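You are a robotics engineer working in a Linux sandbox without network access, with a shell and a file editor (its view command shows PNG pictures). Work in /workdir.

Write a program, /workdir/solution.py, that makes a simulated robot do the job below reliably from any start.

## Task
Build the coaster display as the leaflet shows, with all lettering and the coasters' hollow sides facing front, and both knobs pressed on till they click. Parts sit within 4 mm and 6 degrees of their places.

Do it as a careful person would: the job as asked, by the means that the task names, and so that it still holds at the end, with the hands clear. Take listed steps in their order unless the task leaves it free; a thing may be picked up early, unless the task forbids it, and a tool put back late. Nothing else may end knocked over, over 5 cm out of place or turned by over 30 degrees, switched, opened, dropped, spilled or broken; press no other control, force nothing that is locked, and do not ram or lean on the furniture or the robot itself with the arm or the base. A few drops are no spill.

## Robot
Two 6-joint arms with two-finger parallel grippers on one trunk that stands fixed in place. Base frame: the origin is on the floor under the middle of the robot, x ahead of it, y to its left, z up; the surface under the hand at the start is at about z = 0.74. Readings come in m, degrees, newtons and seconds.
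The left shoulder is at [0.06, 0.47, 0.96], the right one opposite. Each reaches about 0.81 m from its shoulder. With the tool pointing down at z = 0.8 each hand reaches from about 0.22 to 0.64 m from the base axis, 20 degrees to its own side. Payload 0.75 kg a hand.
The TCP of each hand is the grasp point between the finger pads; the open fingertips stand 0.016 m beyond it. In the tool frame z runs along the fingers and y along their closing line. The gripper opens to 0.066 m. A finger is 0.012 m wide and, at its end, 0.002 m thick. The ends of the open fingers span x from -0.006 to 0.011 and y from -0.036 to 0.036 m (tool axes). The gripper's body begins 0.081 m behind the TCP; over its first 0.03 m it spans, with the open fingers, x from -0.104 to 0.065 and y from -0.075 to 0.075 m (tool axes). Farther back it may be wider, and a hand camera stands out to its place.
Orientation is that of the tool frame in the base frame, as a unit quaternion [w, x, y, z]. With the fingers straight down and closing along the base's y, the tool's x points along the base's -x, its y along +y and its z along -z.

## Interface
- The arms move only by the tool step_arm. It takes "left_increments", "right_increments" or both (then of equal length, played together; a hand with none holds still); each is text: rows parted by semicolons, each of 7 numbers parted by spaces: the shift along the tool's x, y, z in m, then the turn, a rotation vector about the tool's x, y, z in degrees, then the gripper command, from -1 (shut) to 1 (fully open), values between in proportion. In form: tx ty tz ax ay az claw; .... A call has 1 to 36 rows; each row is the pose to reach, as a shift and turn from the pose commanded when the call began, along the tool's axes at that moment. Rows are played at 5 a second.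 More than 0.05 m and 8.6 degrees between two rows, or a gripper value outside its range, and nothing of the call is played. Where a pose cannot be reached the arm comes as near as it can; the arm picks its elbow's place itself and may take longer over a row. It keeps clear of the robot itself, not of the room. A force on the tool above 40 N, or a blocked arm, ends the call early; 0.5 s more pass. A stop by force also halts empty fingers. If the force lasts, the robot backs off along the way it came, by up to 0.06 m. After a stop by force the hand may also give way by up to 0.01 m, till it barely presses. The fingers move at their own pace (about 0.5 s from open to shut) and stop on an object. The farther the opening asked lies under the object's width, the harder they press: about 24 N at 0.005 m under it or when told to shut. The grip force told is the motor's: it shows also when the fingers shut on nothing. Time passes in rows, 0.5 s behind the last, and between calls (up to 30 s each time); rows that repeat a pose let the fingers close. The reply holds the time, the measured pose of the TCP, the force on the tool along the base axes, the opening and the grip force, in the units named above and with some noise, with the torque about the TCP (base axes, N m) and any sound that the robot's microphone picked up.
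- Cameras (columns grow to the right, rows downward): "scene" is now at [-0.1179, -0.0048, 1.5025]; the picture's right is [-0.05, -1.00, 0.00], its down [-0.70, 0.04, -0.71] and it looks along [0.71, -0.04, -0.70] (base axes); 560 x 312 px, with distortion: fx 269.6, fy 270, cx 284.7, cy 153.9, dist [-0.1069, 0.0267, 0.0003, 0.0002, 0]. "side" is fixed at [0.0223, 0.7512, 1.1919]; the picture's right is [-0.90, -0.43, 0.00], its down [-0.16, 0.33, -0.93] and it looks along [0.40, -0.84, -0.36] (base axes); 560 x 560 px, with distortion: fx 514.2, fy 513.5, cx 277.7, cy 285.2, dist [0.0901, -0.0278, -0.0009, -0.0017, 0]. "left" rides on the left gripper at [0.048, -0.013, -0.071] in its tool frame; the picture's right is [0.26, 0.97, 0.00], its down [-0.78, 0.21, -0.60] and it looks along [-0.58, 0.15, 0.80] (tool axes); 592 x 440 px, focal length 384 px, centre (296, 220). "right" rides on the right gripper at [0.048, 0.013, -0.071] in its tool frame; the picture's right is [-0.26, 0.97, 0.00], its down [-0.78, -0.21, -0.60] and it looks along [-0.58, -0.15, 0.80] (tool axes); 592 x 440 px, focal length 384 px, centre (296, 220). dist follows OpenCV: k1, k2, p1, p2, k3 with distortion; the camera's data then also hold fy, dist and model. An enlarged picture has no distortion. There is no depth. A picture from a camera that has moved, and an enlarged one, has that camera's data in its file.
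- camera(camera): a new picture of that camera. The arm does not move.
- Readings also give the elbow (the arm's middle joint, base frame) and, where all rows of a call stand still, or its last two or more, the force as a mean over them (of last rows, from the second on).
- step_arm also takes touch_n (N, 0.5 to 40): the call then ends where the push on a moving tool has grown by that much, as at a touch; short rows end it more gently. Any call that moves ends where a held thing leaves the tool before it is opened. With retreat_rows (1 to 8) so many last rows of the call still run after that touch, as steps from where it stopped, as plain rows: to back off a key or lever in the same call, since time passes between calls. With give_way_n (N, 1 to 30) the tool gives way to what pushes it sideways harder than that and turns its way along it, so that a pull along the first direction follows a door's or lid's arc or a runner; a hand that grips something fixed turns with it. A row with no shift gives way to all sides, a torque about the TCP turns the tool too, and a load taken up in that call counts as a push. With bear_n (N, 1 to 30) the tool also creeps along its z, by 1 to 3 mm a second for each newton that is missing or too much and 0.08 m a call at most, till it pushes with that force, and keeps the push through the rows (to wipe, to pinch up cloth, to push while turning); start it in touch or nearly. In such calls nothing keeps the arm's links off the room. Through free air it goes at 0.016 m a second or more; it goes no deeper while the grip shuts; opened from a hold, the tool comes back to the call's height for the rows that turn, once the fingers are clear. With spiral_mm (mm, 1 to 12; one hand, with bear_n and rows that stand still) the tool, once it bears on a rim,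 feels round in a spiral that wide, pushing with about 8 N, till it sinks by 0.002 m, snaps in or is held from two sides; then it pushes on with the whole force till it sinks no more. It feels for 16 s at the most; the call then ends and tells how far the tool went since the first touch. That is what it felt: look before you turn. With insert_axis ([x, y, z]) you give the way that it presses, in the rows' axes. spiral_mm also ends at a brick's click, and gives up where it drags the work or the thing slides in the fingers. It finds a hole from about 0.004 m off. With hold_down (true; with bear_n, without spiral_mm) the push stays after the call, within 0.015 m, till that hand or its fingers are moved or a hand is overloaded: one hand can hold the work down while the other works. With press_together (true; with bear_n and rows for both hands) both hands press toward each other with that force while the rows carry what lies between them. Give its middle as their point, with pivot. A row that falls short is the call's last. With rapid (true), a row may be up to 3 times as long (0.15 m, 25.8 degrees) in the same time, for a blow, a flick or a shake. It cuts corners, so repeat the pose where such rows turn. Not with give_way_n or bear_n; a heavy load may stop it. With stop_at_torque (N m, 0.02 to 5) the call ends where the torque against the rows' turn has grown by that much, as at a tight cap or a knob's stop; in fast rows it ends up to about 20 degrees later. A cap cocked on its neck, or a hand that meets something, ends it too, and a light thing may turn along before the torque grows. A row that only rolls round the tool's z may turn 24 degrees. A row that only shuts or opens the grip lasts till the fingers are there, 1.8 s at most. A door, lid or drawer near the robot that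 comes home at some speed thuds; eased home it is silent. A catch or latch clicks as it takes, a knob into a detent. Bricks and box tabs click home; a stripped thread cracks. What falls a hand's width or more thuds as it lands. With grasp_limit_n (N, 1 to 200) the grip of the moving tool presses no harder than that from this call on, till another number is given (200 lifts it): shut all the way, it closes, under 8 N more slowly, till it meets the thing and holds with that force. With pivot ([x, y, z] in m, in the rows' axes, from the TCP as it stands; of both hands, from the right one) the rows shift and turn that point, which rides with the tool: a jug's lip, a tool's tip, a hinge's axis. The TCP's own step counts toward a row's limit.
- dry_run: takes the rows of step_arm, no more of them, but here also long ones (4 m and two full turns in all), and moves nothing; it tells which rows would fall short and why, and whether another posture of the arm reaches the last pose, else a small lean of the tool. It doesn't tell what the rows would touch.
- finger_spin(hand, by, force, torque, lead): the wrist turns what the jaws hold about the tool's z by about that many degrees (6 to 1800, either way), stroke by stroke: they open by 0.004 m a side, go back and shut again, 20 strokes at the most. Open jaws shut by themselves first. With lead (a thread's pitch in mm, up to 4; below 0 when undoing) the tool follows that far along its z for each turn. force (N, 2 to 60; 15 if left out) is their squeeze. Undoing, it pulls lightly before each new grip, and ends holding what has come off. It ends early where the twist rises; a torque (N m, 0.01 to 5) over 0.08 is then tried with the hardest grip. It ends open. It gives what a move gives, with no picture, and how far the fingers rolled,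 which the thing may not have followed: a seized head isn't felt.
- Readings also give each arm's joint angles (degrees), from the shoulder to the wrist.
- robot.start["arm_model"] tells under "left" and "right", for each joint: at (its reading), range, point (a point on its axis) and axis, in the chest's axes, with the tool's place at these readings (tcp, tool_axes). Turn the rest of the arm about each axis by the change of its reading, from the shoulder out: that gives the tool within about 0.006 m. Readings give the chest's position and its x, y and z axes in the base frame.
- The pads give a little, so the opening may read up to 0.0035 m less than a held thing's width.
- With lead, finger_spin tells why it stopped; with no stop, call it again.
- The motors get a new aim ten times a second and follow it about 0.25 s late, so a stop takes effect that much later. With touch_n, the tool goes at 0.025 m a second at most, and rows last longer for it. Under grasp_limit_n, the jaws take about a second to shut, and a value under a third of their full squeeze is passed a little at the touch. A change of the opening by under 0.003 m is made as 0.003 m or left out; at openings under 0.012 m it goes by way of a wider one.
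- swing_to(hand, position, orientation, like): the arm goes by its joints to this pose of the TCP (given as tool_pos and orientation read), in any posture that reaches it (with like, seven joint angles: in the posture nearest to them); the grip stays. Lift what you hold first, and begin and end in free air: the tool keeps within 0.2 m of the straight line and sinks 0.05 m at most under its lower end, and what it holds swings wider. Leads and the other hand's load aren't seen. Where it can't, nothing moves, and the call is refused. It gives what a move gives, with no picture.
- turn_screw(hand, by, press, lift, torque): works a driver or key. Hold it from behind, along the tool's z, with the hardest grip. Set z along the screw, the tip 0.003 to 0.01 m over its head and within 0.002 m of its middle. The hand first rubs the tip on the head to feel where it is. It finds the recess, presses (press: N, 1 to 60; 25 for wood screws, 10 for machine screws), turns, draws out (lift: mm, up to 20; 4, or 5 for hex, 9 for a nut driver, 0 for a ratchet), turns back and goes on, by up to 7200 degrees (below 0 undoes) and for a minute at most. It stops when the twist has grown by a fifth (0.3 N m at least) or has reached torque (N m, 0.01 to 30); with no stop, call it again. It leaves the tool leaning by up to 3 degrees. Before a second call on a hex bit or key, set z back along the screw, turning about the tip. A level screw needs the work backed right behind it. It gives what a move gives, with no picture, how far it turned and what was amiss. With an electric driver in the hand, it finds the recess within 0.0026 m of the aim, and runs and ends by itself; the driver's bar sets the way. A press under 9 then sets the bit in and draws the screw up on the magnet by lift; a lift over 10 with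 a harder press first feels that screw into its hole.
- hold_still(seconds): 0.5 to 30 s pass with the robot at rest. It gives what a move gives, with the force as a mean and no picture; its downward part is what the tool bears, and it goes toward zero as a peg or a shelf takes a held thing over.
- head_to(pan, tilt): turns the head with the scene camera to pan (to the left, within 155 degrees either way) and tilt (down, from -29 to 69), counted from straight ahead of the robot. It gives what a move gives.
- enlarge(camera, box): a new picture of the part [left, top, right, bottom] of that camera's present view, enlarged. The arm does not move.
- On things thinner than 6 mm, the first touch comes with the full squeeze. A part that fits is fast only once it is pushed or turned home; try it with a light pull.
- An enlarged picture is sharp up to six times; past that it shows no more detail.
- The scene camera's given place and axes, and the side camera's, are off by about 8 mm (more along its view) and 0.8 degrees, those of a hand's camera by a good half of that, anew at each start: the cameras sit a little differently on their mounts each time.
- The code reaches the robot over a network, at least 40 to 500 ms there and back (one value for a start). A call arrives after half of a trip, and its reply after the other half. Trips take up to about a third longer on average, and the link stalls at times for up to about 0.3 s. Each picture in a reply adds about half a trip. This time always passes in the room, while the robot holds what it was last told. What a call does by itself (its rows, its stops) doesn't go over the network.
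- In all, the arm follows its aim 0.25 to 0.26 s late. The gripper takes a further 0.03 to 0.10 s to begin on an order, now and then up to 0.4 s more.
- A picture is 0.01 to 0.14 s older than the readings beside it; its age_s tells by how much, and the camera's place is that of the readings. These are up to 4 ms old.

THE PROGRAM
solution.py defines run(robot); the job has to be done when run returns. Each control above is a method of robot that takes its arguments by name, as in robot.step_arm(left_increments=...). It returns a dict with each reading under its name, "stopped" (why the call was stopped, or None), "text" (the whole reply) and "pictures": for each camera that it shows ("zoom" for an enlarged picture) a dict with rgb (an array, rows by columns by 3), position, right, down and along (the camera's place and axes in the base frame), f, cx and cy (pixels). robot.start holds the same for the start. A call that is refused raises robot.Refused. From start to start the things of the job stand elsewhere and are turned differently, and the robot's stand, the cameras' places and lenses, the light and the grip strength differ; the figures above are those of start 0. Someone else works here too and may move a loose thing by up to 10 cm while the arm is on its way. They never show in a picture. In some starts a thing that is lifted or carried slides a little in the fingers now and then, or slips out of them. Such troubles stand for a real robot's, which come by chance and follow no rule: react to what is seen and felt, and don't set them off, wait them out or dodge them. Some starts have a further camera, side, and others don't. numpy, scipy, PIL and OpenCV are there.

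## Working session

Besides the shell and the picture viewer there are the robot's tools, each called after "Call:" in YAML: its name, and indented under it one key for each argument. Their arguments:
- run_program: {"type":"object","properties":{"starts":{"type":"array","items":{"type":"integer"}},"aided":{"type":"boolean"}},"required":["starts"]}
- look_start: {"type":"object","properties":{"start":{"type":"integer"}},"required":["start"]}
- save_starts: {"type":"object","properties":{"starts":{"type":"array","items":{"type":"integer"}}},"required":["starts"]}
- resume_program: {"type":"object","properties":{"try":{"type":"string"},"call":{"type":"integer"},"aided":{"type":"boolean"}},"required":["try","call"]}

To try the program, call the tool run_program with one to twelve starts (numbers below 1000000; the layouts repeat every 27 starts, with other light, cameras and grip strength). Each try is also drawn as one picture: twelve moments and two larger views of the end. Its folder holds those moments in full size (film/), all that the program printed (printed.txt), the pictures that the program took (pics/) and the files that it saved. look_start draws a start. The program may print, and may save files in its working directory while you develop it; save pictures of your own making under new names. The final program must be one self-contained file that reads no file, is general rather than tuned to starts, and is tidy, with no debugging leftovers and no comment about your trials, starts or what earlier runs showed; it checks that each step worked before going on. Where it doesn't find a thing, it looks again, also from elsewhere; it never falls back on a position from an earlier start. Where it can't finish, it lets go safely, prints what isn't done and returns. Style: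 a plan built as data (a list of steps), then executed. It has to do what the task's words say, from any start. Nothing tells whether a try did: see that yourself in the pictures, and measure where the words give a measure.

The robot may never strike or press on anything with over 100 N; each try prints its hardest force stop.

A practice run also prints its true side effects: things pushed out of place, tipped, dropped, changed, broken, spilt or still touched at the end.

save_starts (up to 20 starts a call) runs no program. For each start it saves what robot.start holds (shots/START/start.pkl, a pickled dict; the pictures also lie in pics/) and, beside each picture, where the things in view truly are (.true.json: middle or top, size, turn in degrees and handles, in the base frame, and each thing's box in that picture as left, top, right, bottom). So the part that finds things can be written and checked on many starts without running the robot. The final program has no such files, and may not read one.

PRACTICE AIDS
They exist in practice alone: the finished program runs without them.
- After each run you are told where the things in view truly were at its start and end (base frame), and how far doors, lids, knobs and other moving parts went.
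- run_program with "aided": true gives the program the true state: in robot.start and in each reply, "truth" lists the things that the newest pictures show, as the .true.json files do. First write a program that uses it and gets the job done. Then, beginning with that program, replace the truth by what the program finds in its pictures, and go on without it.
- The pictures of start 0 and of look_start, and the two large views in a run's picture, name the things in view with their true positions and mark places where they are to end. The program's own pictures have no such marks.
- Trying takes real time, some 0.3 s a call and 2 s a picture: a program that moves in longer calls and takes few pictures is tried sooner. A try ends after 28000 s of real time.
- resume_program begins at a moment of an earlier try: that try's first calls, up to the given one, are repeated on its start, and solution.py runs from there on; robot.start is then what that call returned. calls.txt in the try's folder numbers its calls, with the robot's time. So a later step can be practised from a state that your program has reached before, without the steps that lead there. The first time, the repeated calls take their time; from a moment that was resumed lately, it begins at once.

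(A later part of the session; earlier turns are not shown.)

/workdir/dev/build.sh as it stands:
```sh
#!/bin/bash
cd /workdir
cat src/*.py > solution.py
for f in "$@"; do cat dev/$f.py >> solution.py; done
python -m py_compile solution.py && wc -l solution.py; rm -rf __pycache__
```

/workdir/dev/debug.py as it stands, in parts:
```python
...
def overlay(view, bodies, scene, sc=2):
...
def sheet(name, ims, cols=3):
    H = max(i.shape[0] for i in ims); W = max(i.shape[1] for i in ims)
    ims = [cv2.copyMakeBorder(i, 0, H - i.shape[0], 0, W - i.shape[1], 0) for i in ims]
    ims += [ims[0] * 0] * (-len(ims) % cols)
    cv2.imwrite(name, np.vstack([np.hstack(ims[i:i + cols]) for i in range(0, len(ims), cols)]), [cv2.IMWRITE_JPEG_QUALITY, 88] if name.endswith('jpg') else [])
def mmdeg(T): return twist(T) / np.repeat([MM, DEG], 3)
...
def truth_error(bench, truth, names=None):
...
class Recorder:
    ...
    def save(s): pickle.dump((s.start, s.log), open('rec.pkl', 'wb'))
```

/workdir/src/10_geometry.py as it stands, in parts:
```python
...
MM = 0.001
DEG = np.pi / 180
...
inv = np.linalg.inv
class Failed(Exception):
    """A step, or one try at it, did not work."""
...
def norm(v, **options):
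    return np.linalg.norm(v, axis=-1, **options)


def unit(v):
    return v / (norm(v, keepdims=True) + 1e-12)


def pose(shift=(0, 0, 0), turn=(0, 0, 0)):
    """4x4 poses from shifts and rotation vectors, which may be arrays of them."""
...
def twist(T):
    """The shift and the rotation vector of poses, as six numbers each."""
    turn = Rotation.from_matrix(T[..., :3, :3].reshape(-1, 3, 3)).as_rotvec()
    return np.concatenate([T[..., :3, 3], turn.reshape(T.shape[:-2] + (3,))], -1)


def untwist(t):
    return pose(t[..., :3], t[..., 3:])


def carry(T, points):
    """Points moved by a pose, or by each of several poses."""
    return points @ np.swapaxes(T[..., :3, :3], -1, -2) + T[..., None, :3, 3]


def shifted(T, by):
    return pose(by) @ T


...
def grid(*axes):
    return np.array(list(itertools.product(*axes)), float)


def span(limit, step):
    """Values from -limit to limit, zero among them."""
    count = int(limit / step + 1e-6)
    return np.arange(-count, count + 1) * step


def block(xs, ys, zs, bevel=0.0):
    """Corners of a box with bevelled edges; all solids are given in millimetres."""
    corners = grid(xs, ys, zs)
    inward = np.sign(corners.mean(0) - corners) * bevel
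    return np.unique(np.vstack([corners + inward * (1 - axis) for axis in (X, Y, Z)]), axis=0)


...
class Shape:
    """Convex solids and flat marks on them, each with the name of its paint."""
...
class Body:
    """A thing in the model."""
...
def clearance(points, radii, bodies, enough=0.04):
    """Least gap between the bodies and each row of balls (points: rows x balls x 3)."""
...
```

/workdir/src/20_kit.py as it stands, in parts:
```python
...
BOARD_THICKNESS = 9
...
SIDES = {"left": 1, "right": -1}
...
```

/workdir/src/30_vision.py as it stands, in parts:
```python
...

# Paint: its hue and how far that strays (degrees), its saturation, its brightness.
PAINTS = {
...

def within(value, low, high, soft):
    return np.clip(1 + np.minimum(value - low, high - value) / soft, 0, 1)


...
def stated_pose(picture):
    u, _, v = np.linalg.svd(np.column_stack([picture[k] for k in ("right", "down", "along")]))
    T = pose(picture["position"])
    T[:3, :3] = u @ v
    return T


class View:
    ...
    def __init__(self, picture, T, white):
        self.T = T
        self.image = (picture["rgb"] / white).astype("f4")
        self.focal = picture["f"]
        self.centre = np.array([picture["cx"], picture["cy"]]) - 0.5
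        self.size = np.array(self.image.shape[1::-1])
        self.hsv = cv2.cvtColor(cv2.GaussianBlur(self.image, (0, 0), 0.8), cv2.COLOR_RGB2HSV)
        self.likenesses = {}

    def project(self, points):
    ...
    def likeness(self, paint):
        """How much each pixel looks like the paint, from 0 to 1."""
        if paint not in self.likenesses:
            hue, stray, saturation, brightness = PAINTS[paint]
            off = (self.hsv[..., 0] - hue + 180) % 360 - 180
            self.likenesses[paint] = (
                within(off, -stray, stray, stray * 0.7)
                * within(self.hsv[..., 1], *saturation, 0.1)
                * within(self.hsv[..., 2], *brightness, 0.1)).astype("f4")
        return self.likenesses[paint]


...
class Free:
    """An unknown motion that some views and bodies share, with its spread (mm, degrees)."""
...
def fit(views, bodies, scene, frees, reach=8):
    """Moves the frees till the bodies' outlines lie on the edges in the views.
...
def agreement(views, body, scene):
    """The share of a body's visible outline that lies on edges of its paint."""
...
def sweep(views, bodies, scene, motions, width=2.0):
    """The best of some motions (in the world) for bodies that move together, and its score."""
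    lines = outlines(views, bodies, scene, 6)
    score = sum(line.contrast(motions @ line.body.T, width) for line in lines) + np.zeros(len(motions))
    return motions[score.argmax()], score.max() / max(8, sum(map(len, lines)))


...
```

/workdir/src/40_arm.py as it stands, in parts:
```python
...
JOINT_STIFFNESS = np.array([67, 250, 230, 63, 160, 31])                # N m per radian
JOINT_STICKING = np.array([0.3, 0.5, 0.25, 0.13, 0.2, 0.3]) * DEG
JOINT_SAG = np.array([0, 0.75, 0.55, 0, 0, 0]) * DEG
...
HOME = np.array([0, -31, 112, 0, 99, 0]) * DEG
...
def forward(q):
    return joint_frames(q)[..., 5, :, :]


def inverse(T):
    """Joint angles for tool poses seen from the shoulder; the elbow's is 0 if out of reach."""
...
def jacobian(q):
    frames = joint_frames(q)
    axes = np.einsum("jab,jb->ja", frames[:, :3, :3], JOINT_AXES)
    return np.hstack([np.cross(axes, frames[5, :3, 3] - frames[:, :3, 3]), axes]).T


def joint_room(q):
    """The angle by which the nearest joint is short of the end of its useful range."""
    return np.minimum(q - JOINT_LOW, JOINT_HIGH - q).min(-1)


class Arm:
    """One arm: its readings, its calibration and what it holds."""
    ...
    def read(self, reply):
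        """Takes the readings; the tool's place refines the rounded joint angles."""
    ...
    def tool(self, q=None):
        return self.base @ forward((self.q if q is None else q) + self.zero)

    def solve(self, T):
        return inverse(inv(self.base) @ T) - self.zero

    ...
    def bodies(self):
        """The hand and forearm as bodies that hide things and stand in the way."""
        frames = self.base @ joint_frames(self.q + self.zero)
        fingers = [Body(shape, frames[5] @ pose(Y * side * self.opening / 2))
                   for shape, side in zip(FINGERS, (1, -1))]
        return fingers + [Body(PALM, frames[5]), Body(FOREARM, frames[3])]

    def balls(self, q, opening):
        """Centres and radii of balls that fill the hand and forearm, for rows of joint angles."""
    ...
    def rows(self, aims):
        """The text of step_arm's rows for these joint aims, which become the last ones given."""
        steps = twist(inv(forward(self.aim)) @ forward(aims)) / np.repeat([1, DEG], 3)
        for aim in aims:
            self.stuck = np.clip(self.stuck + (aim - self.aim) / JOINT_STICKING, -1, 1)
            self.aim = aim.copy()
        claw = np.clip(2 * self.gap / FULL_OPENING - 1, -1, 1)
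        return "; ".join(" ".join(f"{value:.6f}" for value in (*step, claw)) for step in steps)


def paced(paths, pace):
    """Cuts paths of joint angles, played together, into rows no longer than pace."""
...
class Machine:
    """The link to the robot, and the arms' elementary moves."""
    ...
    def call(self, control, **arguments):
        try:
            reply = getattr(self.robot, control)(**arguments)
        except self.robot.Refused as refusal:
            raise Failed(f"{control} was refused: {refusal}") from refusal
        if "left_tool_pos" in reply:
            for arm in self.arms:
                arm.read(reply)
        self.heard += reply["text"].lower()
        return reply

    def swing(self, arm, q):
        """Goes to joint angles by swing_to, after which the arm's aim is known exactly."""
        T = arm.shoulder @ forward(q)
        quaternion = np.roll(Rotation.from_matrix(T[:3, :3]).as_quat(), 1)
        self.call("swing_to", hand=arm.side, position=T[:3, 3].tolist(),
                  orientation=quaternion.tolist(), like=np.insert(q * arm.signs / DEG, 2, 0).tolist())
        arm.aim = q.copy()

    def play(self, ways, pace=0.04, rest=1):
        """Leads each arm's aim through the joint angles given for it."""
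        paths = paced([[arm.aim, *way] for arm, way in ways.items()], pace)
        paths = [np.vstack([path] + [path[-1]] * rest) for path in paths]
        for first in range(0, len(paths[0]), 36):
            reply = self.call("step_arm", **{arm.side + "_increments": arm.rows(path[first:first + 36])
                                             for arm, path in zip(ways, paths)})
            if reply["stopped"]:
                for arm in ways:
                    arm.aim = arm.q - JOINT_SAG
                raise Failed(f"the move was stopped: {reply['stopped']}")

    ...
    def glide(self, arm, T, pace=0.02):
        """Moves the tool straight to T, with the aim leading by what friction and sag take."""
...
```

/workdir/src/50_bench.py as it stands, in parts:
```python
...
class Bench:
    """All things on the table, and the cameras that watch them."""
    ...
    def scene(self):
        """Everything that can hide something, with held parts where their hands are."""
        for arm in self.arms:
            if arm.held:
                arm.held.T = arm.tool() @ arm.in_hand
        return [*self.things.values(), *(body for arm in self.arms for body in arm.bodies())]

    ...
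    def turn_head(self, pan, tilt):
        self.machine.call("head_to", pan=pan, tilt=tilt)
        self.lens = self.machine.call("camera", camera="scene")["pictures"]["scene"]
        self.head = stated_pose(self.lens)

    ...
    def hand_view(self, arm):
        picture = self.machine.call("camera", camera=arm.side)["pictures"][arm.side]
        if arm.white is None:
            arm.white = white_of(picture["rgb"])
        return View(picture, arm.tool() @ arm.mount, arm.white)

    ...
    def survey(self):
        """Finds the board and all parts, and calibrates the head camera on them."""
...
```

```bash
cd /workdir; python - <<'EOF'
import re
p='src/30_vision.py';s=open(p).read()
a=s.index('# Paint: its hue');b=s.index('def within')
s=s[:a]+'''# Paint: its hue and how far that strays (degrees), then the ranges of its saturation,
# of its brightness, and of its brightness against that of its surroundings.
ANY = (0.0, 9.0)
PAINTS = {
    "purple": (275, 22, (0.22, 1.0), (0.15, 9), ANY),
    "blue": (220, 18, (0.30, 1.0), (0.15, 9), ANY),
    "green": (132, 20, (0.22, 1.0), (0.25, 9), ANY),
    "yellow": (48, 7, (0.40, 1.0), (0.30, 9), ANY),
    "orange": (24, 7, (0.42, 1.0), (0.30, 9), ANY),
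    "red": (358, 9, (0.42, 1.0), (0.20, 9), ANY),
    "pink": (342, 16, (0.15, 0.55), (0.35, 9), ANY),
    "teal": (170, 18, (0.30, 1.0), (0.08, 0.7), ANY),
    "wood": (33, 9, (0.25, 0.80), (0.20, 9), ANY),
    "brass": (43, 10, (0.45, 1.0), (0.15, 9), ANY),
    "grey": (0, 180, (0.0, 0.22), (0.28, 0.8), (0, 1.05)),
    "stone": (0, 180, (0.0, 0.55), (0.55, 9), (0.98, 9)),
    "white": (0, 180, (0.0, 0.16), (0.60, 9), (1.0, 9)),
    "black": (0, 180, (0.0, 0.40), (0.0, 0.45), (0, 0.88)),
    "hole": (0, 180, (0.0, 1.0), (0.0, 0.55), (0, 0.75)),
}


'''+s[b:]
s=s.replace('''            hue, stray, saturation, brightness = PAINTS[paint]
''','''            hue, stray, saturation, brightness, relative = PAINTS[paint]
''').replace('''                * within(self.hsv[..., 2], *brightness, 0.1)).astype("f4")''','''                * within(self.hsv[..., 2], *brightness, 0.1)
                * within(self.relative, *relative, 0.1)).astype("f4")''').replace('''        self.likenesses = {}
''','''        self.relative = self.hsv[..., 2] / (cv2.blur(self.hsv[..., 2], (31, 31)) + 0.01)
        self.likenesses = {}
''')
open(p,'w').write(s)
EOF
cat > src/60_paths.py <<'EOF'


# ---------------------------------------------------------------------------
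# Clear paths
# ---------------------------------------------------------------------------

ROBOT_PLATE = Shape([(None, block((-300, 205), (-650, 650), (700, 840)))])
SURROUNDINGS = Shape([(None, block((-220, 600), (-800, 800), (-60, -BOARD_THICKNESS))),
                      (None, block((245, 450), (-330, 330), (-BOARD_THICKNESS, 280)))])


def skin(shape, spacing=0.008):
    """Points all over the edges of a shape."""
    counts = (norm(shape.b - shape.a) / spacing).astype(int) + 2
    points = np.vstack([np.linspace(a, b, n) for a, b, n in zip(shape.a, shape.b, counts)])
    return points[np.unique((points / spacing * 1.5).round(), axis=0, return_index=True)[1]]


class Space:
    """Where one arm, and what it holds, may be."""

    def __init__(self, bench, arm, ignore=(), opening=None, load=None):
        self.arm = arm
        self.opening = arm.opening if opening is None else opening
        self.load = np.zeros((0, 3))
        if load or arm.held:
            part, in_hand = load or (arm.held, arm.in_hand)
            self.load, ignore = carry(in_hand, skin(part.shape)), (part, *ignore)
        bench.scene()
        self.obstacles = [body for body in bench.things.values() if body not in ignore]
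        self.obstacles += [Body(ROBOT_PLATE, np.eye(4)), Body(SURROUNDINGS, bench["board"].T)]
        self.obstacles += [body for other in bench.arms if other is not arm for body in other.bodies()]

    def gaps(self, q):
        """The least gap to anything, for each row of joint angles."""
        centres, radii = self.arm.balls(q, self.opening)
        centres = np.hstack([centres, carry(self.arm.tool(q), self.load)])
        return clearance(centres, np.r_[radii, np.zeros(len(self.load))], self.obstacles)

    def route(self, goal, margin=0.03):
        """Joint angles that lead from where the arm is to the goal, clear of everything."""
        start = self.arm.q
        ends = self.arm.tool(np.array([start, goal]))[:, :3, 3]
        end_gaps = self.gaps(np.array([start, goal]))

        def clear(a, b):
            q = paced([[a, b]], 0.012)[0]
            away = norm(self.arm.tool(q)[:, None, :3, 3] - ends)
            wanted = np.minimum(margin, (0.7 * end_gaps - 1 * MM + 0.2 * away).min(1))
            return all((self.gaps(q[part]) >= wanted[part]).all()
                       for part in (slice(3, None, 6), slice(None)) if len(q[part]))

        def raised(q):
            ups = [self.arm.solve(shifted(self.arm.tool(q), Z * up)) for up in (0.04, 0.09, 0.15)]
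            return [q] + [up for up in ups if joint_room(up) > 0 and abs(up - q).max() < 1]

        if clear(start, goal):
            return [goal]
        firsts = [q for q in raised(start) if q is start or clear(start, q)]
        lasts = [q for q in raised(goal) if q is goal or clear(q, goal)]
        for first, last in sorted(itertools.product(firsts, lasts),
                                  key=lambda way: norm(way[0] - start) + norm(way[1] - goal)):
            if clear(first, last):
                return [first, last, goal]
        first, last = firsts[-1], lasts[-1]
        random = np.random.default_rng(0)
        detours = (first + last) / 2 + random.normal(size=(400, 6)) * np.linspace(0.1, 0.8, 400)[:, None]
        detours = detours[joint_room(detours) > 0]
        for detour in detours[self.gaps(detours) > margin][:60]:
            if clear(first, detour) and clear(detour, last):
                return [first, detour, last, goal]
        raise Failed(f"the {self.arm.side} arm has no clear way")


def travel(bench, arm, goal):
    """Takes an arm to these joint angles by a clear way."""
    way = Space(bench, arm).route(goal)
    bench.machine.play({arm: np.array(way) - JOINT_SAG}, 0.03 if arm.held else 0.045)


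def viewpoints(bench, arm, count):
    """Joint angles, unlike one another, from which the hand camera sees the plinth."""
    random = np.random.default_rng(1)
    side, plinth = SIDES[arm.side], bench["plinth"]
    target = plinth.middle + random.uniform(-1, 1, (3000, 3)) * [0.05, 0.08, 0] + Y * side * 0.05
    eye = random.uniform([0.26, -0.05, 0.96], [0.58, 0.36, 1.12], (3000, 3)) * [1, side, 1]
    along = unit(target - eye)
    right = unit(np.cross(random.normal(size=(3000, 3)), along))
    cameras = pose(eye)
    cameras[:, :3, :3] = np.stack([right, np.cross(along, right), along], -1)
    q = arm.solve(cameras @ pose(turn=-X * 12 * DEG) @ inv(arm.mount))
    q = q[(joint_room(q) > 5 * DEG) & (arm.tool(q)[:, 2, 2] < -0.25)]
    q = q[Space(bench, arm).gaps(q) > 0.039]
    weights = np.array([3, 2, 2, 1, 1.5, 0.7])
    chosen = [q[norm((q - arm.q) * weights).argmin()]]
    while len(chosen) < count:
        chosen.append(q[norm((q[:, None] - chosen) * weights).min(1).argmax()])
    tour = [chosen.pop(0)]
    while chosen:
        tour.append(chosen.pop(norm(np.array(chosen) - tour[-1]).argmin()))
    return tour


def calibrate(bench, arm):
    """Finds an arm's errors from pictures that its camera takes of the bench."""
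    things = list(bench.things.values())
    for q in viewpoints(bench, arm, 12):
        travel(bench, arm, q)
        view = bench.hand_view(arm)
        reach = 9 if len(arm.sightings) < 3 else 3
        turns = grid(span(reach, 0.5), span(reach, 0.5), span(reach * 0.7, 2)) * DEG
        motion, _ = sweep([view], things, bench.scene(), view.T @ pose(turn=turns) @ inv(view.T), 3)
        view.T = inv(motion) @ view.T
        for pixels in (14, 6):
            covariance = fit([view], things, bench.scene(), [Free([view], view.T, 15, 3)], pixels)
        if agreement([view], bench["plinth"], bench.scene()) > 0.45:
            arm.calibrate(arm.q, view.T, covariance)
    travel(bench, arm, HOME)
    if len(arm.sightings) < 6:
        raise Failed(f"the {arm.side} hand camera did not see the bench well enough")
EOF
cat >> dev/debug.py <<'EOF'
def cal_report(arm):
    off = np.array([mmdeg(inv(c @ inv(arm.mount)) @ arm.tool(q)) for q, c, _ in arm.sightings])
    print(arm.side, len(off), 'rms', off.std(0), 'max', abs(off).max(0), 'zero', arm.zero / DEG, 'base', arm.errors[6:12] / np.repeat([MM, DEG], 3), 'mount', arm.errors[12:] / np.repeat([MM, DEG], 3))
SHOTS = []
def keep_views():
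    old = Bench.hand_view
    def f(self, arm):
        v = old(self, arm); SHOTS.append((v, [Body(b.shape, b.T.copy(), b.name, b.kind) for b in self.scene()])); return v
    Bench.hand_view = f
EOF
cat > dev/t1.py <<'EOF'
def run(robot):
    R = Recorder(robot); keep_views()
    try:
        m = Machine(R); b = Bench(m)
        for arm in m.arms: m.swing(arm, HOME)
        b.turn_head(0, 52)
        views = b.survey()
        print(truth_error(b, robot.start['truth']))
        print({n[:6]: round(float(agreement(views, x, b.scene())), 2) for n, x in b.things.items()})
        sheet('survey.jpg', [overlay(v, b.things.values(), b.scene(), 1.15) for v in views[::-1]])
        for arm in m.arms:
            calibrate(b, arm); cal_report(arm)
        print('cpu', time.process_time())
        sheet('cal.jpg', [overlay(v, [x for x in s if x.kind], s, .56) for v, s in SHOTS], 6)
        rng = np.random.default_rng(0)
        for arm in m.arms:
            s = SIDES[arm.side]
            for p, t in (([.43, .1 * s, .97], 10), ([.43, -.05 * s, .97], 50), ([.5, .3 * s, 1.02], 0)):
                T = pose(p, X * (np.pi - s * t * DEG)) @ pose(turn=Z * -s * np.pi / 2)
                if joint_room(arm.solve(T)) < 0: T = T @ pose(turn=Z * np.pi)
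                travel(b, arm, arm.solve(shifted(T, Z * .04))); out = []
                for d in ([0, 0, 0], [0, 0, 0], [0, 0, 0], [0, 0, 0], [0, 0, 0], [1.5, 0, -5], [1.5, 0, -5], [1.5, 0, -5], [1.5, 0, -15], [1.5, 0, -25]):
                    G = shifted(T, np.array(d) * MM); m.glide(arm, G); out.append('(%.1f %.1f %.1f|%.1f)' % (*((arm.tool() - G)[:3, 3] / MM), norm(twist(inv(G) @ arm.tool())[3:]) / DEG))
                print(*out)
            travel(b, arm, HOME)
    finally: R.save()
EOF
dev/build.sh debug t1
```

```text
1077 solution.py
```

Call:
run_program:
  starts: [4]
  aided: true

```text
start 4: the program ran to its end; ended at 232 s after 133 calls; force stops 0; side effects: none; picture: runs/009_start4/film.png
truly, at the start (base frame, m): terrazzo display plinth middle [0.587, -0.003, 0.777], turned -88.0 degrees; slotted oak riser middle [0.462, -0.006, 0.771], turned -88.0 degrees; purple display coaster middle [0.484, -0.326, 0.8], turned -88.0 degrees; blue display coaster middle [0.646, -0.305, 0.8], turned -88.0 degrees; green display coaster middle [0.376, -0.329, 0.8], turned -88.0 degrees; yellow display coaster middle [0.538, -0.308, 0.8], turned -88.0 degrees; orange display coaster middle [0.43, -0.311, 0.8], turned -88.0 degrees; red display coaster middle [0.592, -0.323, 0.8], turned -88.0 degrees; sign post middle [0.608, 0.338, 0.852], turned -88.0 degrees; sign post middle [0.61, 0.268, 0.852], turned -88.0 degrees; header sign middle [0.382, -0.009, 0.769], turned -88.0 degrees; black price tile middle [0.429, 0.298, 0.774], turned -88.0 degrees; white price tile middle [0.369, 0.296, 0.774], turned -88.0 degrees; post knob middle [0.518, 0.335, 0.762], turned -88.0 degrees; post knob middle [0.521, 0.243, 0.762],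 turned 167.0 degrees; coaster display work board middle [0.502, -0.005, 0.753], turned -88.0 degrees
truly, at the end (base frame, m): terrazzo display plinth middle [0.587, -0.003, 0.777], turned -88.0 degrees; slotted oak riser middle [0.462, -0.006, 0.771], turned -88.0 degrees; purple display coaster middle [0.484, -0.326, 0.8], turned -88.0 degrees; blue display coaster middle [0.646, -0.305, 0.8], turned -88.0 degrees; green display coaster middle [0.376, -0.329, 0.8], turned -88.0 degrees; yellow display coaster middle [0.538, -0.308, 0.8], turned -88.0 degrees; orange display coaster middle [0.43, -0.311, 0.8], turned -88.0 degrees; red display coaster middle [0.592, -0.323, 0.8], turned -88.0 degrees; sign post middle [0.608, 0.338, 0.852], turned -88.0 degrees; sign post middle [0.61, 0.268, 0.852], turned -88.0 degrees; header sign middle [0.382, -0.009, 0.769], turned -88.0 degrees; black price tile middle [0.429, 0.298, 0.774], turned -88.0 degrees; white price tile middle [0.369, 0.296, 0.774], turned -88.0 degrees; post knob middle [0.518, 0.335, 0.762], turned -88.0 degrees; post knob middle [0.521, 0.243, 0.762], turned 167.0 degrees
purple(3 0 -0) blueco(2 1 -1) greenc(3 -0 0) yellow(3 -0 -0) orange(2 -1 -0) redcoa(3 1 -1) blackt(-3 -1 1) whitet(-3 -1 1) post1(-2 1 -1) post2(-2 1 -0) riser(1 -0 0) sign(1 0 0) plinth(1 1 5) knob1(-2 1 1) knob2(-3 0 1)
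{'board': 0.84, 'purple': 0.99, 'blue c': 0.99, 'green ': 0.98, 'yellow': 0.96, 'orange': 0.84, 'red co': 0.76, 'black ': 1.0, 'white ': 0.98, 'post 1': 0.9, 'post 2': 0.92, 'riser': 1.0, 'sign': 1.0, 'plinth': 0.86, 'knob 1': 0.88, 'knob 2': 0.94}
left 12 rms [1.12 1.48 0.67 0.4  0.27 0.21] max [2.17 3.56 1.46 0.85 0.61 0.65] zero [ 0.21 -0.09 -0.12  0.58  2.39  1.48] base [11.14 -6.24 -0.22  0.02  0.35  0.05] mount [-2.17  1.02 -0.7   0.02 -0.15  0.02]
right 12 rms [1.13 0.84 0.59 0.2  0.16 0.25] max [3.41 1.78 1.3  0.55 0.39 0.77] zero [-0.6   0.54 -0.2   2.94 -1.96  0.94] base [ 0.44 -5.77  0.38  0.27 -0.17 -0.15] mount [1.95 1.47 3.6  0.25 0.07 0.1 ]
cpu 14.424478598
(4.2 2.4 1.8|0.7) (-1.5 0.3 -3.3|0.4) (-0.7 0.4 0.6|0.4) (1.6 -1.8 1.1|0.7) (-2.0 1.1 -1.8|0.7) (1.9 -0.1 0.8|0.6) (-2.3 1.0 -1.5|0.9) (2.6 -0.8 -1.1|0.6) (-0.0 -0.1 0.6|0.2) (0.9 -0.3 4.0|0.4)
(0.4 0.2 4.1|0.7) (-0.6 1.7 -2.3|0.7) (-0.1 -2.6 0.3|0.6) (0.4 2.1 -1.2|0.4) (-1.5 -0.1 -1.5|0.5) (1.1 0.8 -0.5|0.3) (0.2 -0.7 -0.6|0.2) (-0.6 0.1 -1.1|0.4) (1.9 -1.9 5.8|0.8) (0.1 1.0 1.2|0.5)
(2.1 -0.7 1.5|0.4) (-0.3 -0.5 0.5|0.2) (-2.5 0.7 1.5|0.3) (1.8 0.8 0.1|0.2) (1.4 -0.6 0.4|0.2) (-0.4 -0.5 -1.8|0.3) (-1.8 1.6 1.3|0.6) (2.2 -0.9 0.9|0.8) (-0.2 -1.6 1.7|0.2) (-0.2 2.1 -1.1|0.4)
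(0.8 0.5 -0.1|0.2) (-0.8 -0.2 -0.6|0.3) (-0.0 -0.3 -0.3|0.3) (1.5 -0.4 -0.3|0.2) (-1.6 1.2 -0.2|0.3) (1.0 0.3 2.0|0.3) (1.3 0.5 0.3|0.5) (-0.7 -0.6 -1.5|0.4) (-0.1 0.2 0.8|0.4) (0.8 -0.1 2.1|0.4)
(-0.7 1.8 3.6|0.7) (0.3 -1.8 -3.5|0.7) (-0.8 0.9 -3.7|0.6) (-0.2 0.1 -1.5|0.3) (0.6 0.1 -1.2|0.3) (1.0 0.5 5.1|0.8) (-0.9 -1.2 1.3|0.1) (-0.3 -0.5 0.6|0.3) (1.6 0.7 2.1|0.7) (0.6 0.1 -0.7|0.4)
(-0.3 1.4 1.1|0.4) (-1.9 -0.5 0.7|0.4) (1.3 0.8 1.1|0.7) (-1.7 -0.7 -0.9|0.7) (1.2 -1.4 -1.0|0.2) (1.2 1.0 2.8|0.7) (-0.7 0.2 -1.1|0.3) (0.7 -0.3 -1.4|0.5) (0.8 -0.2 -0.9|0.4) (-0.1 -0.3 2.1|0.3)
```

View /workdir/runs/009_start4/cal.jpg

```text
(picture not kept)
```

```bash
cd /workdir; cat > dev/replay.py <<'EOF'
import pickle,sys,glob
exec(''.join(open(f).read() for f in sorted(glob.glob('/workdir/src/*.py')))+open('/workdir/dev/debug.py').read())
def load(run): return pickle.load(open(glob.glob(f'/workdir/runs/{run}*/rec.pkl')[0],'rb'))
class Replay:
    class Refused(Exception): pass
    def __init__(s,run): s.start,s.log=load(run); s.i=0
    def __getattr__(s,name):
        def f(**k):
            n,kk,r=s.log[s.i]; s.i+=1
            assert n==name,(n,name,s.i)
            return r
        return f
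def joint_history(run):
    """yields (side, aims of the call, q read after)"""
    start,log=load(run); arms={s:Arm(s,start) for s in SIDES}
    for n,k,r in log:
        if 'left_tool_pos' in r:
            for a in arms.values(): a.read(r)
        if n=='swing_to':
            a=arms[k['hand']]; a.aim=np.delete(k['like'],2)*DEG*a.signs
        if n=='step_arm':
            for s,a in arms.items():
                if s+'_increments' in k:
                    rows=np.array([[float(v) for v in x.split()] for x in k[s+'_increments'].split(';')])
                    aims=inverse(forward(a.aim)@untwist(rows[:,:6]*np.repeat([1,DEG],3))); old=a.aim; a.aim=aims[-1]
                    yield s,old,aims,a.q.copy(),r
EOF
cat > dev/x.py <<'EOF'
exec(open('dev/replay.py').read())
H=[h for h in joint_history('009') if h[0]=='left'][-36:-12]
pq=H[0][3]
for s,old,aims,q,r in H: print(len(aims),'dcmd',(aims[-1]-old)/DEG,'dq',(q-pq)/DEG,'err',(q-aims[-1])/DEG); pq=q
EOF
python dev/x.py
```

```text
7 dcmd [  0.88  -3.08   5.84 -27.14  -0.71 -14.27] dq [0. 0. 0. 0. 0. 0.] err [-0.29  1.6   0.13 -0.54  0.07  0.73]
24 dcmd [ 39.27 -38.32 -19.47 153.36  75.08 -62.37] dq [ 39.74 -39.48 -18.57 153.79  74.92 -62.7 ] err [ 0.18  0.43  1.03 -0.12 -0.1   0.4 ]
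14 dcmd [-42.9   57.27 -49.31  -7.74 -17.18  46.2 ] dq [-43.15  57.18 -49.37  -7.41 -16.67  45.5 ] err [-0.07  0.34  0.97  0.22  0.41 -0.3 ]
4 dcmd [ 0.68  0.84  7.03 -0.37 -7.73  1.26] dq [ 0.51  0.79  6.28 -0.16 -7.82  1.1 ] err [-0.24  0.3   0.22  0.43  0.32 -0.46]
2 dcmd [-1.03  0.05  0.25 -0.21  0.49  0.16] dq [-0.44  0.09  0.82 -0.41 -0.18  0.5 ] err [ 0.35  0.34  0.78  0.23 -0.35 -0.12]
2 dcmd [ 0.01 -1.04 -1.07  0.46  0.27 -0.94] dq [-0.08 -0.04 -0.72  0.41  0.66 -0.2 ] err [0.26 1.34 1.13 0.18 0.03 0.62]
2 dcmd [ 0.68 -0.    0.65 -0.47 -0.79 -0.14] dq [ 0.06 -0.01 -0.01 -0.21 -0.9  -0.5 ] err [-0.36  1.34  0.47  0.43 -0.08  0.26]
2 dcmd [0.03 0.   0.16 0.01 0.92 0.96] dq [ 0.13  0.01  0.48 -0.39  0.78  0.7 ] err [-0.27  1.34  0.8   0.03 -0.22 -0.01]
2 dcmd [ 0.03  1.36  0.03  0.61 -1.37 -0.72] dq [ 0.03  0.29  0.02  0.68 -1.38 -0.4 ] err [-0.26  0.27  0.79  0.09 -0.23  0.32]
2 dcmd [-0.01  0.07  0.01 -0.58  0.81  0.88] dq [ 0.01  0.23 -0.   -0.6   1.13  0.5 ] err [-0.24  0.43  0.77  0.07  0.08 -0.06]
2 dcmd [-0.02 -1.16  0.02  0.54 -1.12 -0.82] dq [ 0.02  0.05 -0.08  0.51 -1.31 -0.5 ] err [-0.21  1.64  0.67  0.04 -0.11  0.26]
2 dcmd [-0.03  1.1   1.53 -0.54 -1.13  1.11] dq [ 0.    0.    1.59 -0.4  -1.21  0.7 ] err [-0.17  0.54  0.73  0.18 -0.19 -0.16]
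2 dcmd [-0.03  0.46  1.28  0.31 -1.61  0.05] dq [ 0.03  0.26  0.86  0.01 -1.32  0.3 ] err [-0.11  0.35  0.32 -0.12  0.1   0.09]
7 dcmd [ -2.91   4.45  -6.99 -36.27 -21.92  14.19] dq [ -2.59   5.11  -7.02 -35.39 -21.34  13.7 ] err [ 0.2   1.    0.29  0.76  0.68 -0.4 ]
4 dcmd [-0.18  1.5   5.51 -4.86 -5.22  6.61] dq [-0.28  0.93  5.37 -4.7  -5.84  6.3 ] err [ 0.11  0.43  0.14  0.91  0.06 -0.71]
2 dcmd [ 0.69  0.58 -0.85 -0.15  1.02  0.31] dq [ 0.33  0.63  0.02 -0.79  1.    0.7 ] err [-0.26  0.48  1.01  0.28  0.03 -0.32]
2 dcmd [-0.83 -1.05 -0.37  0.9  -0.77 -0.99] dq [-0.57  0.02 -0.5   0.89 -1.09 -0.5 ] err [ 0.01  1.56  0.88  0.27 -0.29  0.17]
2 dcmd [ 0.94 -0.08  0.63 -0.51  1.12  0.71] dq [ 0.62 -0.07  0.32 -0.59  1.13  0.6 ] err [-0.3   1.56  0.58  0.19 -0.27  0.06]
2 dcmd [-0.89 -0.01 -0.69  0.6  -0.81 -1.09] dq [-0.45  0.01 -0.14  0.78 -0.32 -1.1 ] err [0.13 1.58 1.13 0.37 0.22 0.05]
2 dcmd [ 0.88  1.49  0.55 -1.18 -0.41  1.94] dq [ 0.37  0.52  0.   -0.69 -0.42  1.  ] err [-0.38  0.62  0.59  0.86  0.22 -0.9 ]
2 dcmd [-0.68 -0.04  0.04 -0.23  0.    0.34] dq [-0.09  0.1  -0.   -0.51 -0.09  0.5 ] err [ 0.22  0.75  0.54  0.58  0.13 -0.74]
2 dcmd [ 0.   -1.1   0.05  0.54  0.49 -0.76] dq [ 0.03 -0.   -0.01  0.2   0.39  0.2 ] err [0.24 1.85 0.48 0.24 0.03 0.22]
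2 dcmd [-0.02  1.46  0.99 -1.3  -1.7   1.85] dq [-0.02  0.39  0.29 -1.11 -1.3   1.2 ] err [ 0.25  0.78 -0.22  0.43  0.42 -0.44]
2 dcmd [-0.    0.72  1.56 -1.1  -0.96  1.69] dq [-0.05  0.28  2.07 -0.88 -1.46  1.7 ] err [ 0.2   0.34  0.28  0.65 -0.08 -0.43]
```

```bash
cd /workdir; cat > dev/t2.py <<'EOF'
def run(robot):
    R = Recorder(robot)
    try:
        m = Machine(R)
        for arm in m.arms: m.swing(arm, HOME)
        arm = m.arms[1]
        T = pose([.43, -.05, 1.0], X * (np.pi - 30 * DEG * -1)) @ pose(turn=Z * np.pi / 2)
        q = arm.solve(T); print(q / DEG)
        m.play({arm: [q]})
        def show(tag):
            r = R.log[-1][2]; w = np.r_[r['right_wrist_force'], r['right_moment']]
            print(tag, 'err', (arm.q - arm.aim) / DEG, 'tau/K', jacobian(arm.q).T @ w / JOINT_STIFFNESS / DEG, 'mm', (arm.tool() - arm.tool(arm.aim))[:3, 3] / MM)
        show('arrive')
        for s in (0.5, 1, 4): m.call('hold_still', seconds=s); show('hold')
        for i in range(3): m.play({arm: [arm.aim]}); show('same')
        for i in range(8): m.play({arm: [arm.solve(shifted(arm.tool(arm.aim), -Z * .002))]}); show('down2')
        for i in range(5): m.play({arm: [arm.solve(shifted(arm.tool(arm.aim), -Z * .004))]}, .0005, 3); show('slow4')
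        for i in range(8): m.play({arm: [arm.solve(shifted(arm.tool(arm.aim), X * .001))]}, rest=3); show('x1')
        for k in range(4):
            q0 = arm.aim.copy()
            amp = np.linspace(1, 0, 17)[:, None] * JOINT_STICKING * 2 * np.tile([1, 1, -1, -1], 5)[:17, None]
            m.call('step_arm', right_increments=arm.rows(np.vstack([q0 + amp, q0]))); show('dither')
    finally: R.save()
EOF
dev/build.sh debug t2
```

```text
1074 solution.py
```

Call:
run_program:
  starts: [4]
  aided: true

```text
start 4: the program ran to its end; ended at 69 s after 34 calls; force stops 0; side effects: none; picture: runs/010_start4/film.png
truly, at the start (base frame, m): terrazzo display plinth middle [0.587, -0.003, 0.777], turned -88.0 degrees; slotted oak riser middle [0.462, -0.006, 0.771], turned -88.0 degrees; purple display coaster middle [0.484, -0.326, 0.8], turned -88.0 degrees; blue display coaster middle [0.646, -0.305, 0.8], turned -88.0 degrees; green display coaster middle [0.376, -0.329, 0.8], turned -88.0 degrees; yellow display coaster middle [0.538, -0.308, 0.8], turned -88.0 degrees; orange display coaster middle [0.43, -0.311, 0.8], turned -88.0 degrees; red display coaster middle [0.592, -0.323, 0.8], turned -88.0 degrees; sign post middle [0.608, 0.338, 0.852], turned -88.0 degrees; sign post middle [0.61, 0.268, 0.852], turned -88.0 degrees; header sign middle [0.382, -0.009, 0.769], turned -88.0 degrees; black price tile middle [0.429, 0.298, 0.774], turned -88.0 degrees; white price tile middle [0.369, 0.296, 0.774], turned -88.0 degrees; post knob middle [0.518, 0.335, 0.762], turned -88.0 degrees; post knob middle [0.521, 0.243, 0.762], turned 167.0 degrees; coaster display work board middle [0.502, -0.005, 0.753], turned -88.0 degrees
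truly, at the end (base frame, m): terrazzo display plinth middle [0.587, -0.003, 0.777], turned -88.0 degrees; slotted oak riser middle [0.462, -0.006, 0.771], turned -88.0 degrees; purple display coaster middle [0.484, -0.326, 0.8], turned -88.0 degrees; blue display coaster middle [0.646, -0.305, 0.8], turned -88.0 degrees; green display coaster middle [0.376, -0.329, 0.8], turned -88.0 degrees; yellow display coaster middle [0.538, -0.308, 0.8], turned -88.0 degrees; orange display coaster middle [0.43, -0.311, 0.8], turned -88.0 degrees; red display coaster middle [0.592, -0.323, 0.8], turned -88.0 degrees; sign post middle [0.608, 0.338, 0.852], turned -88.0 degrees; sign post middle [0.61, 0.268, 0.852], turned -88.0 degrees; header sign middle [0.382, -0.009, 0.769], turned -88.0 degrees; black price tile middle [0.429, 0.298, 0.774], turned -88.0 degrees; white price tile middle [0.369, 0.296, 0.774], turned -88.0 degrees; post knob middle [0.518, 0.335, 0.762], turned -88.0 degrees; post knob middle [0.521, 0.243, 0.762], turned 167.0 degrees; coaster display work board middle [0.502, -0.005, 0.753], turned -88.0 degrees
 -0.35  0.56  0.2 ] tau/K [-0.27 -0.21 -0.23  0.09 -0.13  0.09] mm [ 0.1  -0.49 -9.52]
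down2 err [ 0.04  1.06 -0.12 -0.32  0.48  0.16] tau/K [ 0.33 -0.1  -0.21  0.21 -0.17  0.07] mm [ -0.4   -0.7  -10.31]
down2 err [ 0.02  1.02 -0.13 -0.29  0.57  0.13] tau/K [ 0.12 -0.03 -0.12  0.09 -0.1   0.02] mm [-0.62 -0.91 -9.91]
down2 err [ 0.01  0.96 -0.28 -0.27  0.53  0.19] tau/K [ 0.23 -0.16 -0.13  0.15 -0.02  0.02] mm [-0.1  -0.48 -8.41]
down2 err [ 0.01  0.9  -0.12 -0.34  0.5   0.25] tau/K [ 0.25 -0.2  -0.21  0.22 -0.09  0.04] mm [-0.42 -1.01 -8.81]
slow4 err [ 0.02  0.78  0.14 -0.29  0.45  0.08] tau/K [ 0.16 -0.22 -0.2   0.16 -0.07  0.04] mm [-1.21 -1.5  -9.21]
slow4 err [-0.01  0.77 -0.01 -0.25  0.47  0.11] tau/K [ 0.45 -0.09 -0.02  0.13  0.06  0.03] mm [-0.72 -1.29 -8.2 ]
slow4 err [-0.01  0.7  -0.1  -0.3   0.52  0.24] tau/K [ 0.33 -0.13 -0.11  0.17 -0.01 -0.04] mm [-0.59 -1.26 -7.01]
slow4 err [-0.    0.59 -0.08 -0.35  0.58  0.17] tau/K [ 0.17 -0.25 -0.2   0.18 -0.04  0.01] mm [-0.83 -1.51 -6.2 ]
slow4 err [-0.03  0.62 -0.15 -0.3   0.62  0.2 ] tau/K [ 0.45 -0.27 -0.19  0.31 -0.02  0.1 ] mm [-0.69 -1.4  -6.  ]
x1 err [ 0.06  0.54  0.13 -0.29  0.42  0.12] tau/K [ 0.46 -0.1  -0.06  0.16  0.02 -0.02] mm [-1.57 -1.29 -6.81]
x1 err [ 0.13  0.48  0.45 -0.29  0.26  0.15] tau/K [ 0.22 -0.2  -0.01  0.13  0.12  0.05] mm [-2.69 -1.41 -8.11]
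x1 err [ 0.2   0.47  0.67 -0.29  0.19  0.07] tau/K [ 0.05 -0.08  0.09 -0.08  0.14 -0.04] mm [-3.65 -1.46 -9.32]
x1 err [ 0.19  0.57  0.82 -0.28  0.32  0.1 ] tau/K [ 0.51  0.02  0.29 -0.01  0.33  0.06] mm [ -4.48  -2.1  -11.3 ]
x1 err [ 0.26  0.46  0.92 -0.27  0.26  0.12] tau/K [ 0.32  0.02  0.31 -0.07  0.34  0.1 ] mm [ -5.1   -1.81 -10.82]
x1 err [ 0.28  0.54  0.89 -0.28  0.21  0.04] tau/K [ 0.42  0.    0.31 -0.05  0.34  0.09] mm [ -5.02  -1.51 -11.31]
x1 err [ 0.31  0.62  0.69 -0.27  0.29  0.06] tau/K [1.08 0.07 0.38 0.09 0.42 0.03] mm [ -4.81  -0.93 -10.99]
x1 err [ 0.33  0.5   0.88 -0.28  0.19  0.08] tau/K [ 0.17  0.07  0.29 -0.13  0.28  0.01] mm [ -5.29  -1.08 -10.91]
dither err [-0.12  1.31  0.39 -0.17  0.2  -0.22] tau/K [0.18 0.08 0.08 0.06 0.03 0.01] mm [ -0.68  -2.59 -15.61]
dither err [ 0.11  1.1   0.71 -0.19  0.01 -0.12] tau/K [-0.19 -0.01 -0.05 -0.08 -0.04 -0.03] mm [ -2.78  -1.66 -15.41]
dither err [ 0.03  1.12  0.62 -0.29  0.32 -0.12] tau/K [ 0.44  0.11  0.12  0.06  0.09 -0.01] mm [ -2.68  -2.67 -15.41]
dither err [ 0.04  1.28  0.65 -0.27  0.17 -0.02] tau/K [-0.12  0.11  0.12 -0.06  0.05  0.07] mm [ -2.5   -2.4  -17.02]
```

```bash
cd /workdir; head -12 runs/010_start4/printed.txt; cat > dev/x.py <<'EOF'
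exec(open('dev/replay.py').read())
start,log=load('010')
a=Arm('right',start);P=[]
for n,k,r in log[2:]:
    a.read(r);P.append(np.r_[r['right_joint angles'],r['right_tool_pos'],r['right_elbow'],r['t']])
np.set_printoptions(precision=4)
print(np.array(P)[:12])
EOF
python dev/x.py
```

```text
[ 40.86  27.27  67.74  24.39  66.33 -55.35]
arrive err [-0.01  1.13  0.17 -0.21  0.28  0.35] tau/K [0.77 0.02 0.3  0.12 0.35 0.09] mm [ -0.3   -0.98 -12.5 ]
hold err [-0.01  1.19  0.04 -0.2   0.37  0.25] tau/K [-0.3   0.02  0.29 -0.24  0.31  0.05] mm [ -0.21  -0.78 -12.41]
hold err [ 0.    1.23 -0.03 -0.2   0.38  0.25] tau/K [ 0.19  0.04  0.32 -0.08  0.35  0.06] mm [ -0.1   -0.58 -12.3 ]
hold err [ 0.02  1.28 -0.14 -0.19  0.39  0.25] tau/K [ 0.18  0.2   0.37 -0.14  0.32  0.05] mm [  0.01  -0.17 -12.12]
same err [ 0.01  1.28 -0.15 -0.19  0.39  0.25] tau/K [ 0.13  0.04  0.19 -0.05  0.2   0.05] mm [  0.11  -0.18 -12.11]
same err [ 0.02  1.29 -0.16 -0.19  0.38  0.25] tau/K [ 0.23  0.16  0.28 -0.07  0.22  0.11] mm [  0.1   -0.09 -12.11]
same err [ 0.02  1.29 -0.16 -0.19  0.38  0.25] tau/K [ 0.17  0.13  0.31 -0.12  0.28  0.04] mm [  0.1   -0.09 -12.11]
down2 err [ 0.01  1.27 -0.35 -0.27  0.41  0.22] tau/K [-0.23 -0.17 -0.13  0.06 -0.04  0.11] mm [  0.71   0.02 -10.81]
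down2 err [ 0.03  1.22 -0.3  -0.32  0.41  0.08] tau/K [ 0.35 -0.19 -0.24  0.3  -0.14  0.1 ] mm [  0.49  -0.1  -10.71]
down2 err [ 0.    1.15 -0.32 -0.29  0.53  0.14] tau/K [ 0.19 -0.12 -0.2   0.19 -0.14  0.06] mm [  0.29  -0.4  -10.02]
down2 err [ 0.03  1.09 -0.32 -0.35  0.56  0.2 ] tau/K [-0.27 -0.21 -0.23  0.09 -0.13  0.09] mm [ 0.1  -0.49 -9.52]
[[ 40.9     28.4      0.      67.9     24.2     66.6    -55.       0.4297  -0.051    0.9875   0.2079  -0.3419   1.196    7.4   ]
 [ 40.9     28.5      0.      67.8     24.2     66.7    -55.1      0.4298  -0.0508   0.9876   0.2082  -0.3421   1.1952   8.5   ]
 [ 40.9     28.5      0.      67.7     24.2     66.7    -55.1      0.4299  -0.0506   0.9877   0.2082  -0.3421   1.1952  10.1   ]
 [ 40.9     28.6      0.      67.6     24.2     66.7    -55.1      0.43    -0.0502   0.9879   0.2082  -0.3421   1.1952  14.7   ]
 [ 40.9     28.6      0.      67.6     24.2     66.7    -55.1      0.4301  -0.0502   0.9879   0.2082  -0.3421   1.1952  15.8   ]
 [ 40.9     28.6      0.      67.6     24.2     66.7    -55.1      0.4301  -0.0501   0.9879   0.2082  -0.3421   1.1952  16.8   ]
 [ 40.9     28.6      0.      67.6     24.2     66.7    -55.1      0.4301  -0.0501   0.9879   0.2082  -0.3421   1.1952  17.8   ]
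 [ 40.9     28.6      0.      67.7     24.2     66.4    -55.3      0.4307  -0.05     0.9872   0.2082  -0.3421   1.1952  18.8   ]
 [ 40.9     28.6      0.      68.1     24.2     66.1    -55.6      0.4305  -0.0501   0.9853   0.2082  -0.3421   1.1952  19.8   ]
 [ 40.9     28.6      0.      68.4     24.3     65.9    -55.7      0.4303  -0.0504   0.984    0.2082  -0.3421   1.1952  20.8   ]
 [ 40.9     28.6      0.      68.7     24.3     65.6    -55.8      0.4301  -0.0505   0.9825   0.2082  -0.3421   1.1952  21.9   ]
 [ 40.9     28.6      0.      69.2     24.4     65.2    -56.       0.4296  -0.0507   0.9797   0.2082  -0.3421   1.1952  22.9   ]]
```

```bash
cd /workdir; cat > dev/x.py <<'EOF'
exec(open('dev/replay.py').read())
start,log=load('009')
arms={s:Arm(s,start) for s in SIDES}
for n,k,r in log:
    if 'left_tool_pos' in r:
        for a in arms.values(): a.read(r)
    if n=='camera' and k['camera'] in arms:
        a=arms[k['camera']];p=r['pictures'][k['camera']]
        print(a.side,mmdeg(inv(a.shoulder@forward(a.q)@a.stated_mount)@stated_pose(p)),p['age_s'])
for s in range(4):
    st=pickle.load(open(f'shots/{s}/start.pkl','rb')); print(mmdeg(Arm('left',st).stated_mount))
EOF
python dev/x.py
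```

```text
left [ 0.21  0.16 -0.37  0.02 -0.05  0.1 ] 0.017
left [ 0.07 -0.39 -0.53  0.06 -0.04  0.08] 0.046
left [ 0.55 -0.59 -0.08  0.19  0.    0.12] 0.038
left [ 0.34 -0.27 -0.05  0.02 -0.08  0.03] 0.02
left [-0.41  0.38 -0.34 -0.07 -0.15  0.05] 0.025
left [-0.53 -0.51 -0.8   0.14 -0.18  0.06] 0.04
left [-0.44  0.34 -0.1   0.03 -0.18  0.03] 0.041
left [-0.06 -0.56 -0.33  0.07 -0.1   0.09] 0.038
left [-1.06  0.07 -0.08  0.09 -0.25  0.03] 0.027
left [-0.74 -0.45 -0.16  0.15 -0.16  0.03] 0.015
left [-0.7   0.12  0.12  0.03 -0.12 -0.02] 0.021
left [-0.13  0.24 -0.19 -0.04 -0.13  0.04] 0.04
right [0.68 0.47 0.   0.14 0.01 0.14] 0.043
right [-0.22 -0.65  0.17  0.03  0.   -0.03] 0.031
right [ 0.8   0.11 -0.14  0.11  0.05 -0.  ] 0.033
right [ 1.14 -1.02 -0.81  0.12 -0.08  0.04] 0.018
right [ 1.2  -0.21  0.63  0.11  0.02  0.1 ] 0.026
right [ 1.65 -0.61  0.32  0.15 -0.09  0.14] 0.032
right [ 1.02 -1.92 -0.07  0.13 -0.07  0.01] 0.035
right [-0.18 -1.58 -0.45  0.04 -0.1   0.04] 0.014
right [ 1.63 -1.52 -0.15 -0.02 -0.16  0.05] 0.019
right [ 0.89 -1.34  0.46  0.21 -0.03  0.14] 0.018
right [ 0.38  0.16  0.36  0.11  0.07 -0.02] 0.036
right [ 1.26 -0.14  0.28  0.09  0.01  0.09] 0.034
[ 47.77 -13.56 -70.81 -31.1  -23.89  72.44]
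[ 47.23 -12.9  -70.96 -31.08 -23.96  72.38]
[ 47.61 -13.36 -70.88 -31.19 -24.07  72.34]
[ 48.57 -12.7  -71.21 -31.25 -23.86  72.38]
```

```bash
cd /workdir; cat > dev/x.py <<'EOF'
exec(open('dev/replay.py').read())
np.set_printoptions(precision=4)
for side in SIDES:
    M=np.array([mmdeg(Arm(side,pickle.load(open(f'shots/{s}/start.pkl','rb'))).stated_mount) for s in range(40)]); print(M.mean(0),M.std(0)); print(untwist(M.mean(0)*np.repeat([MM,DEG],3)).T)
EOF
python dev/x.py
```

```text
[ 47.9819 -12.8914 -70.8437 -31.2001 -23.9642  72.3815] [0.4212 0.4248 0.3548 0.0565 0.0617 0.0581]
[[ 0.257   0.9664 -0.0003  0.    ]
 [-0.7753  0.206  -0.5971  0.    ]
 [-0.577   0.1537  0.8022  0.    ]
 [ 0.048  -0.0129 -0.0708  1.    ]]
[ 48.1556  12.9059 -71.1436 -25.6591 -33.4202 100.7952] [0.5782 0.5851 0.1673 0.0609 0.072  0.0645]
[[-0.2563  0.9666  0.0007  0.    ]
 [-0.7755 -0.2052 -0.597   0.    ]
 [-0.5769 -0.1535  0.8022  0.    ]
 [ 0.0482  0.0129 -0.0711  1.    ]]
```

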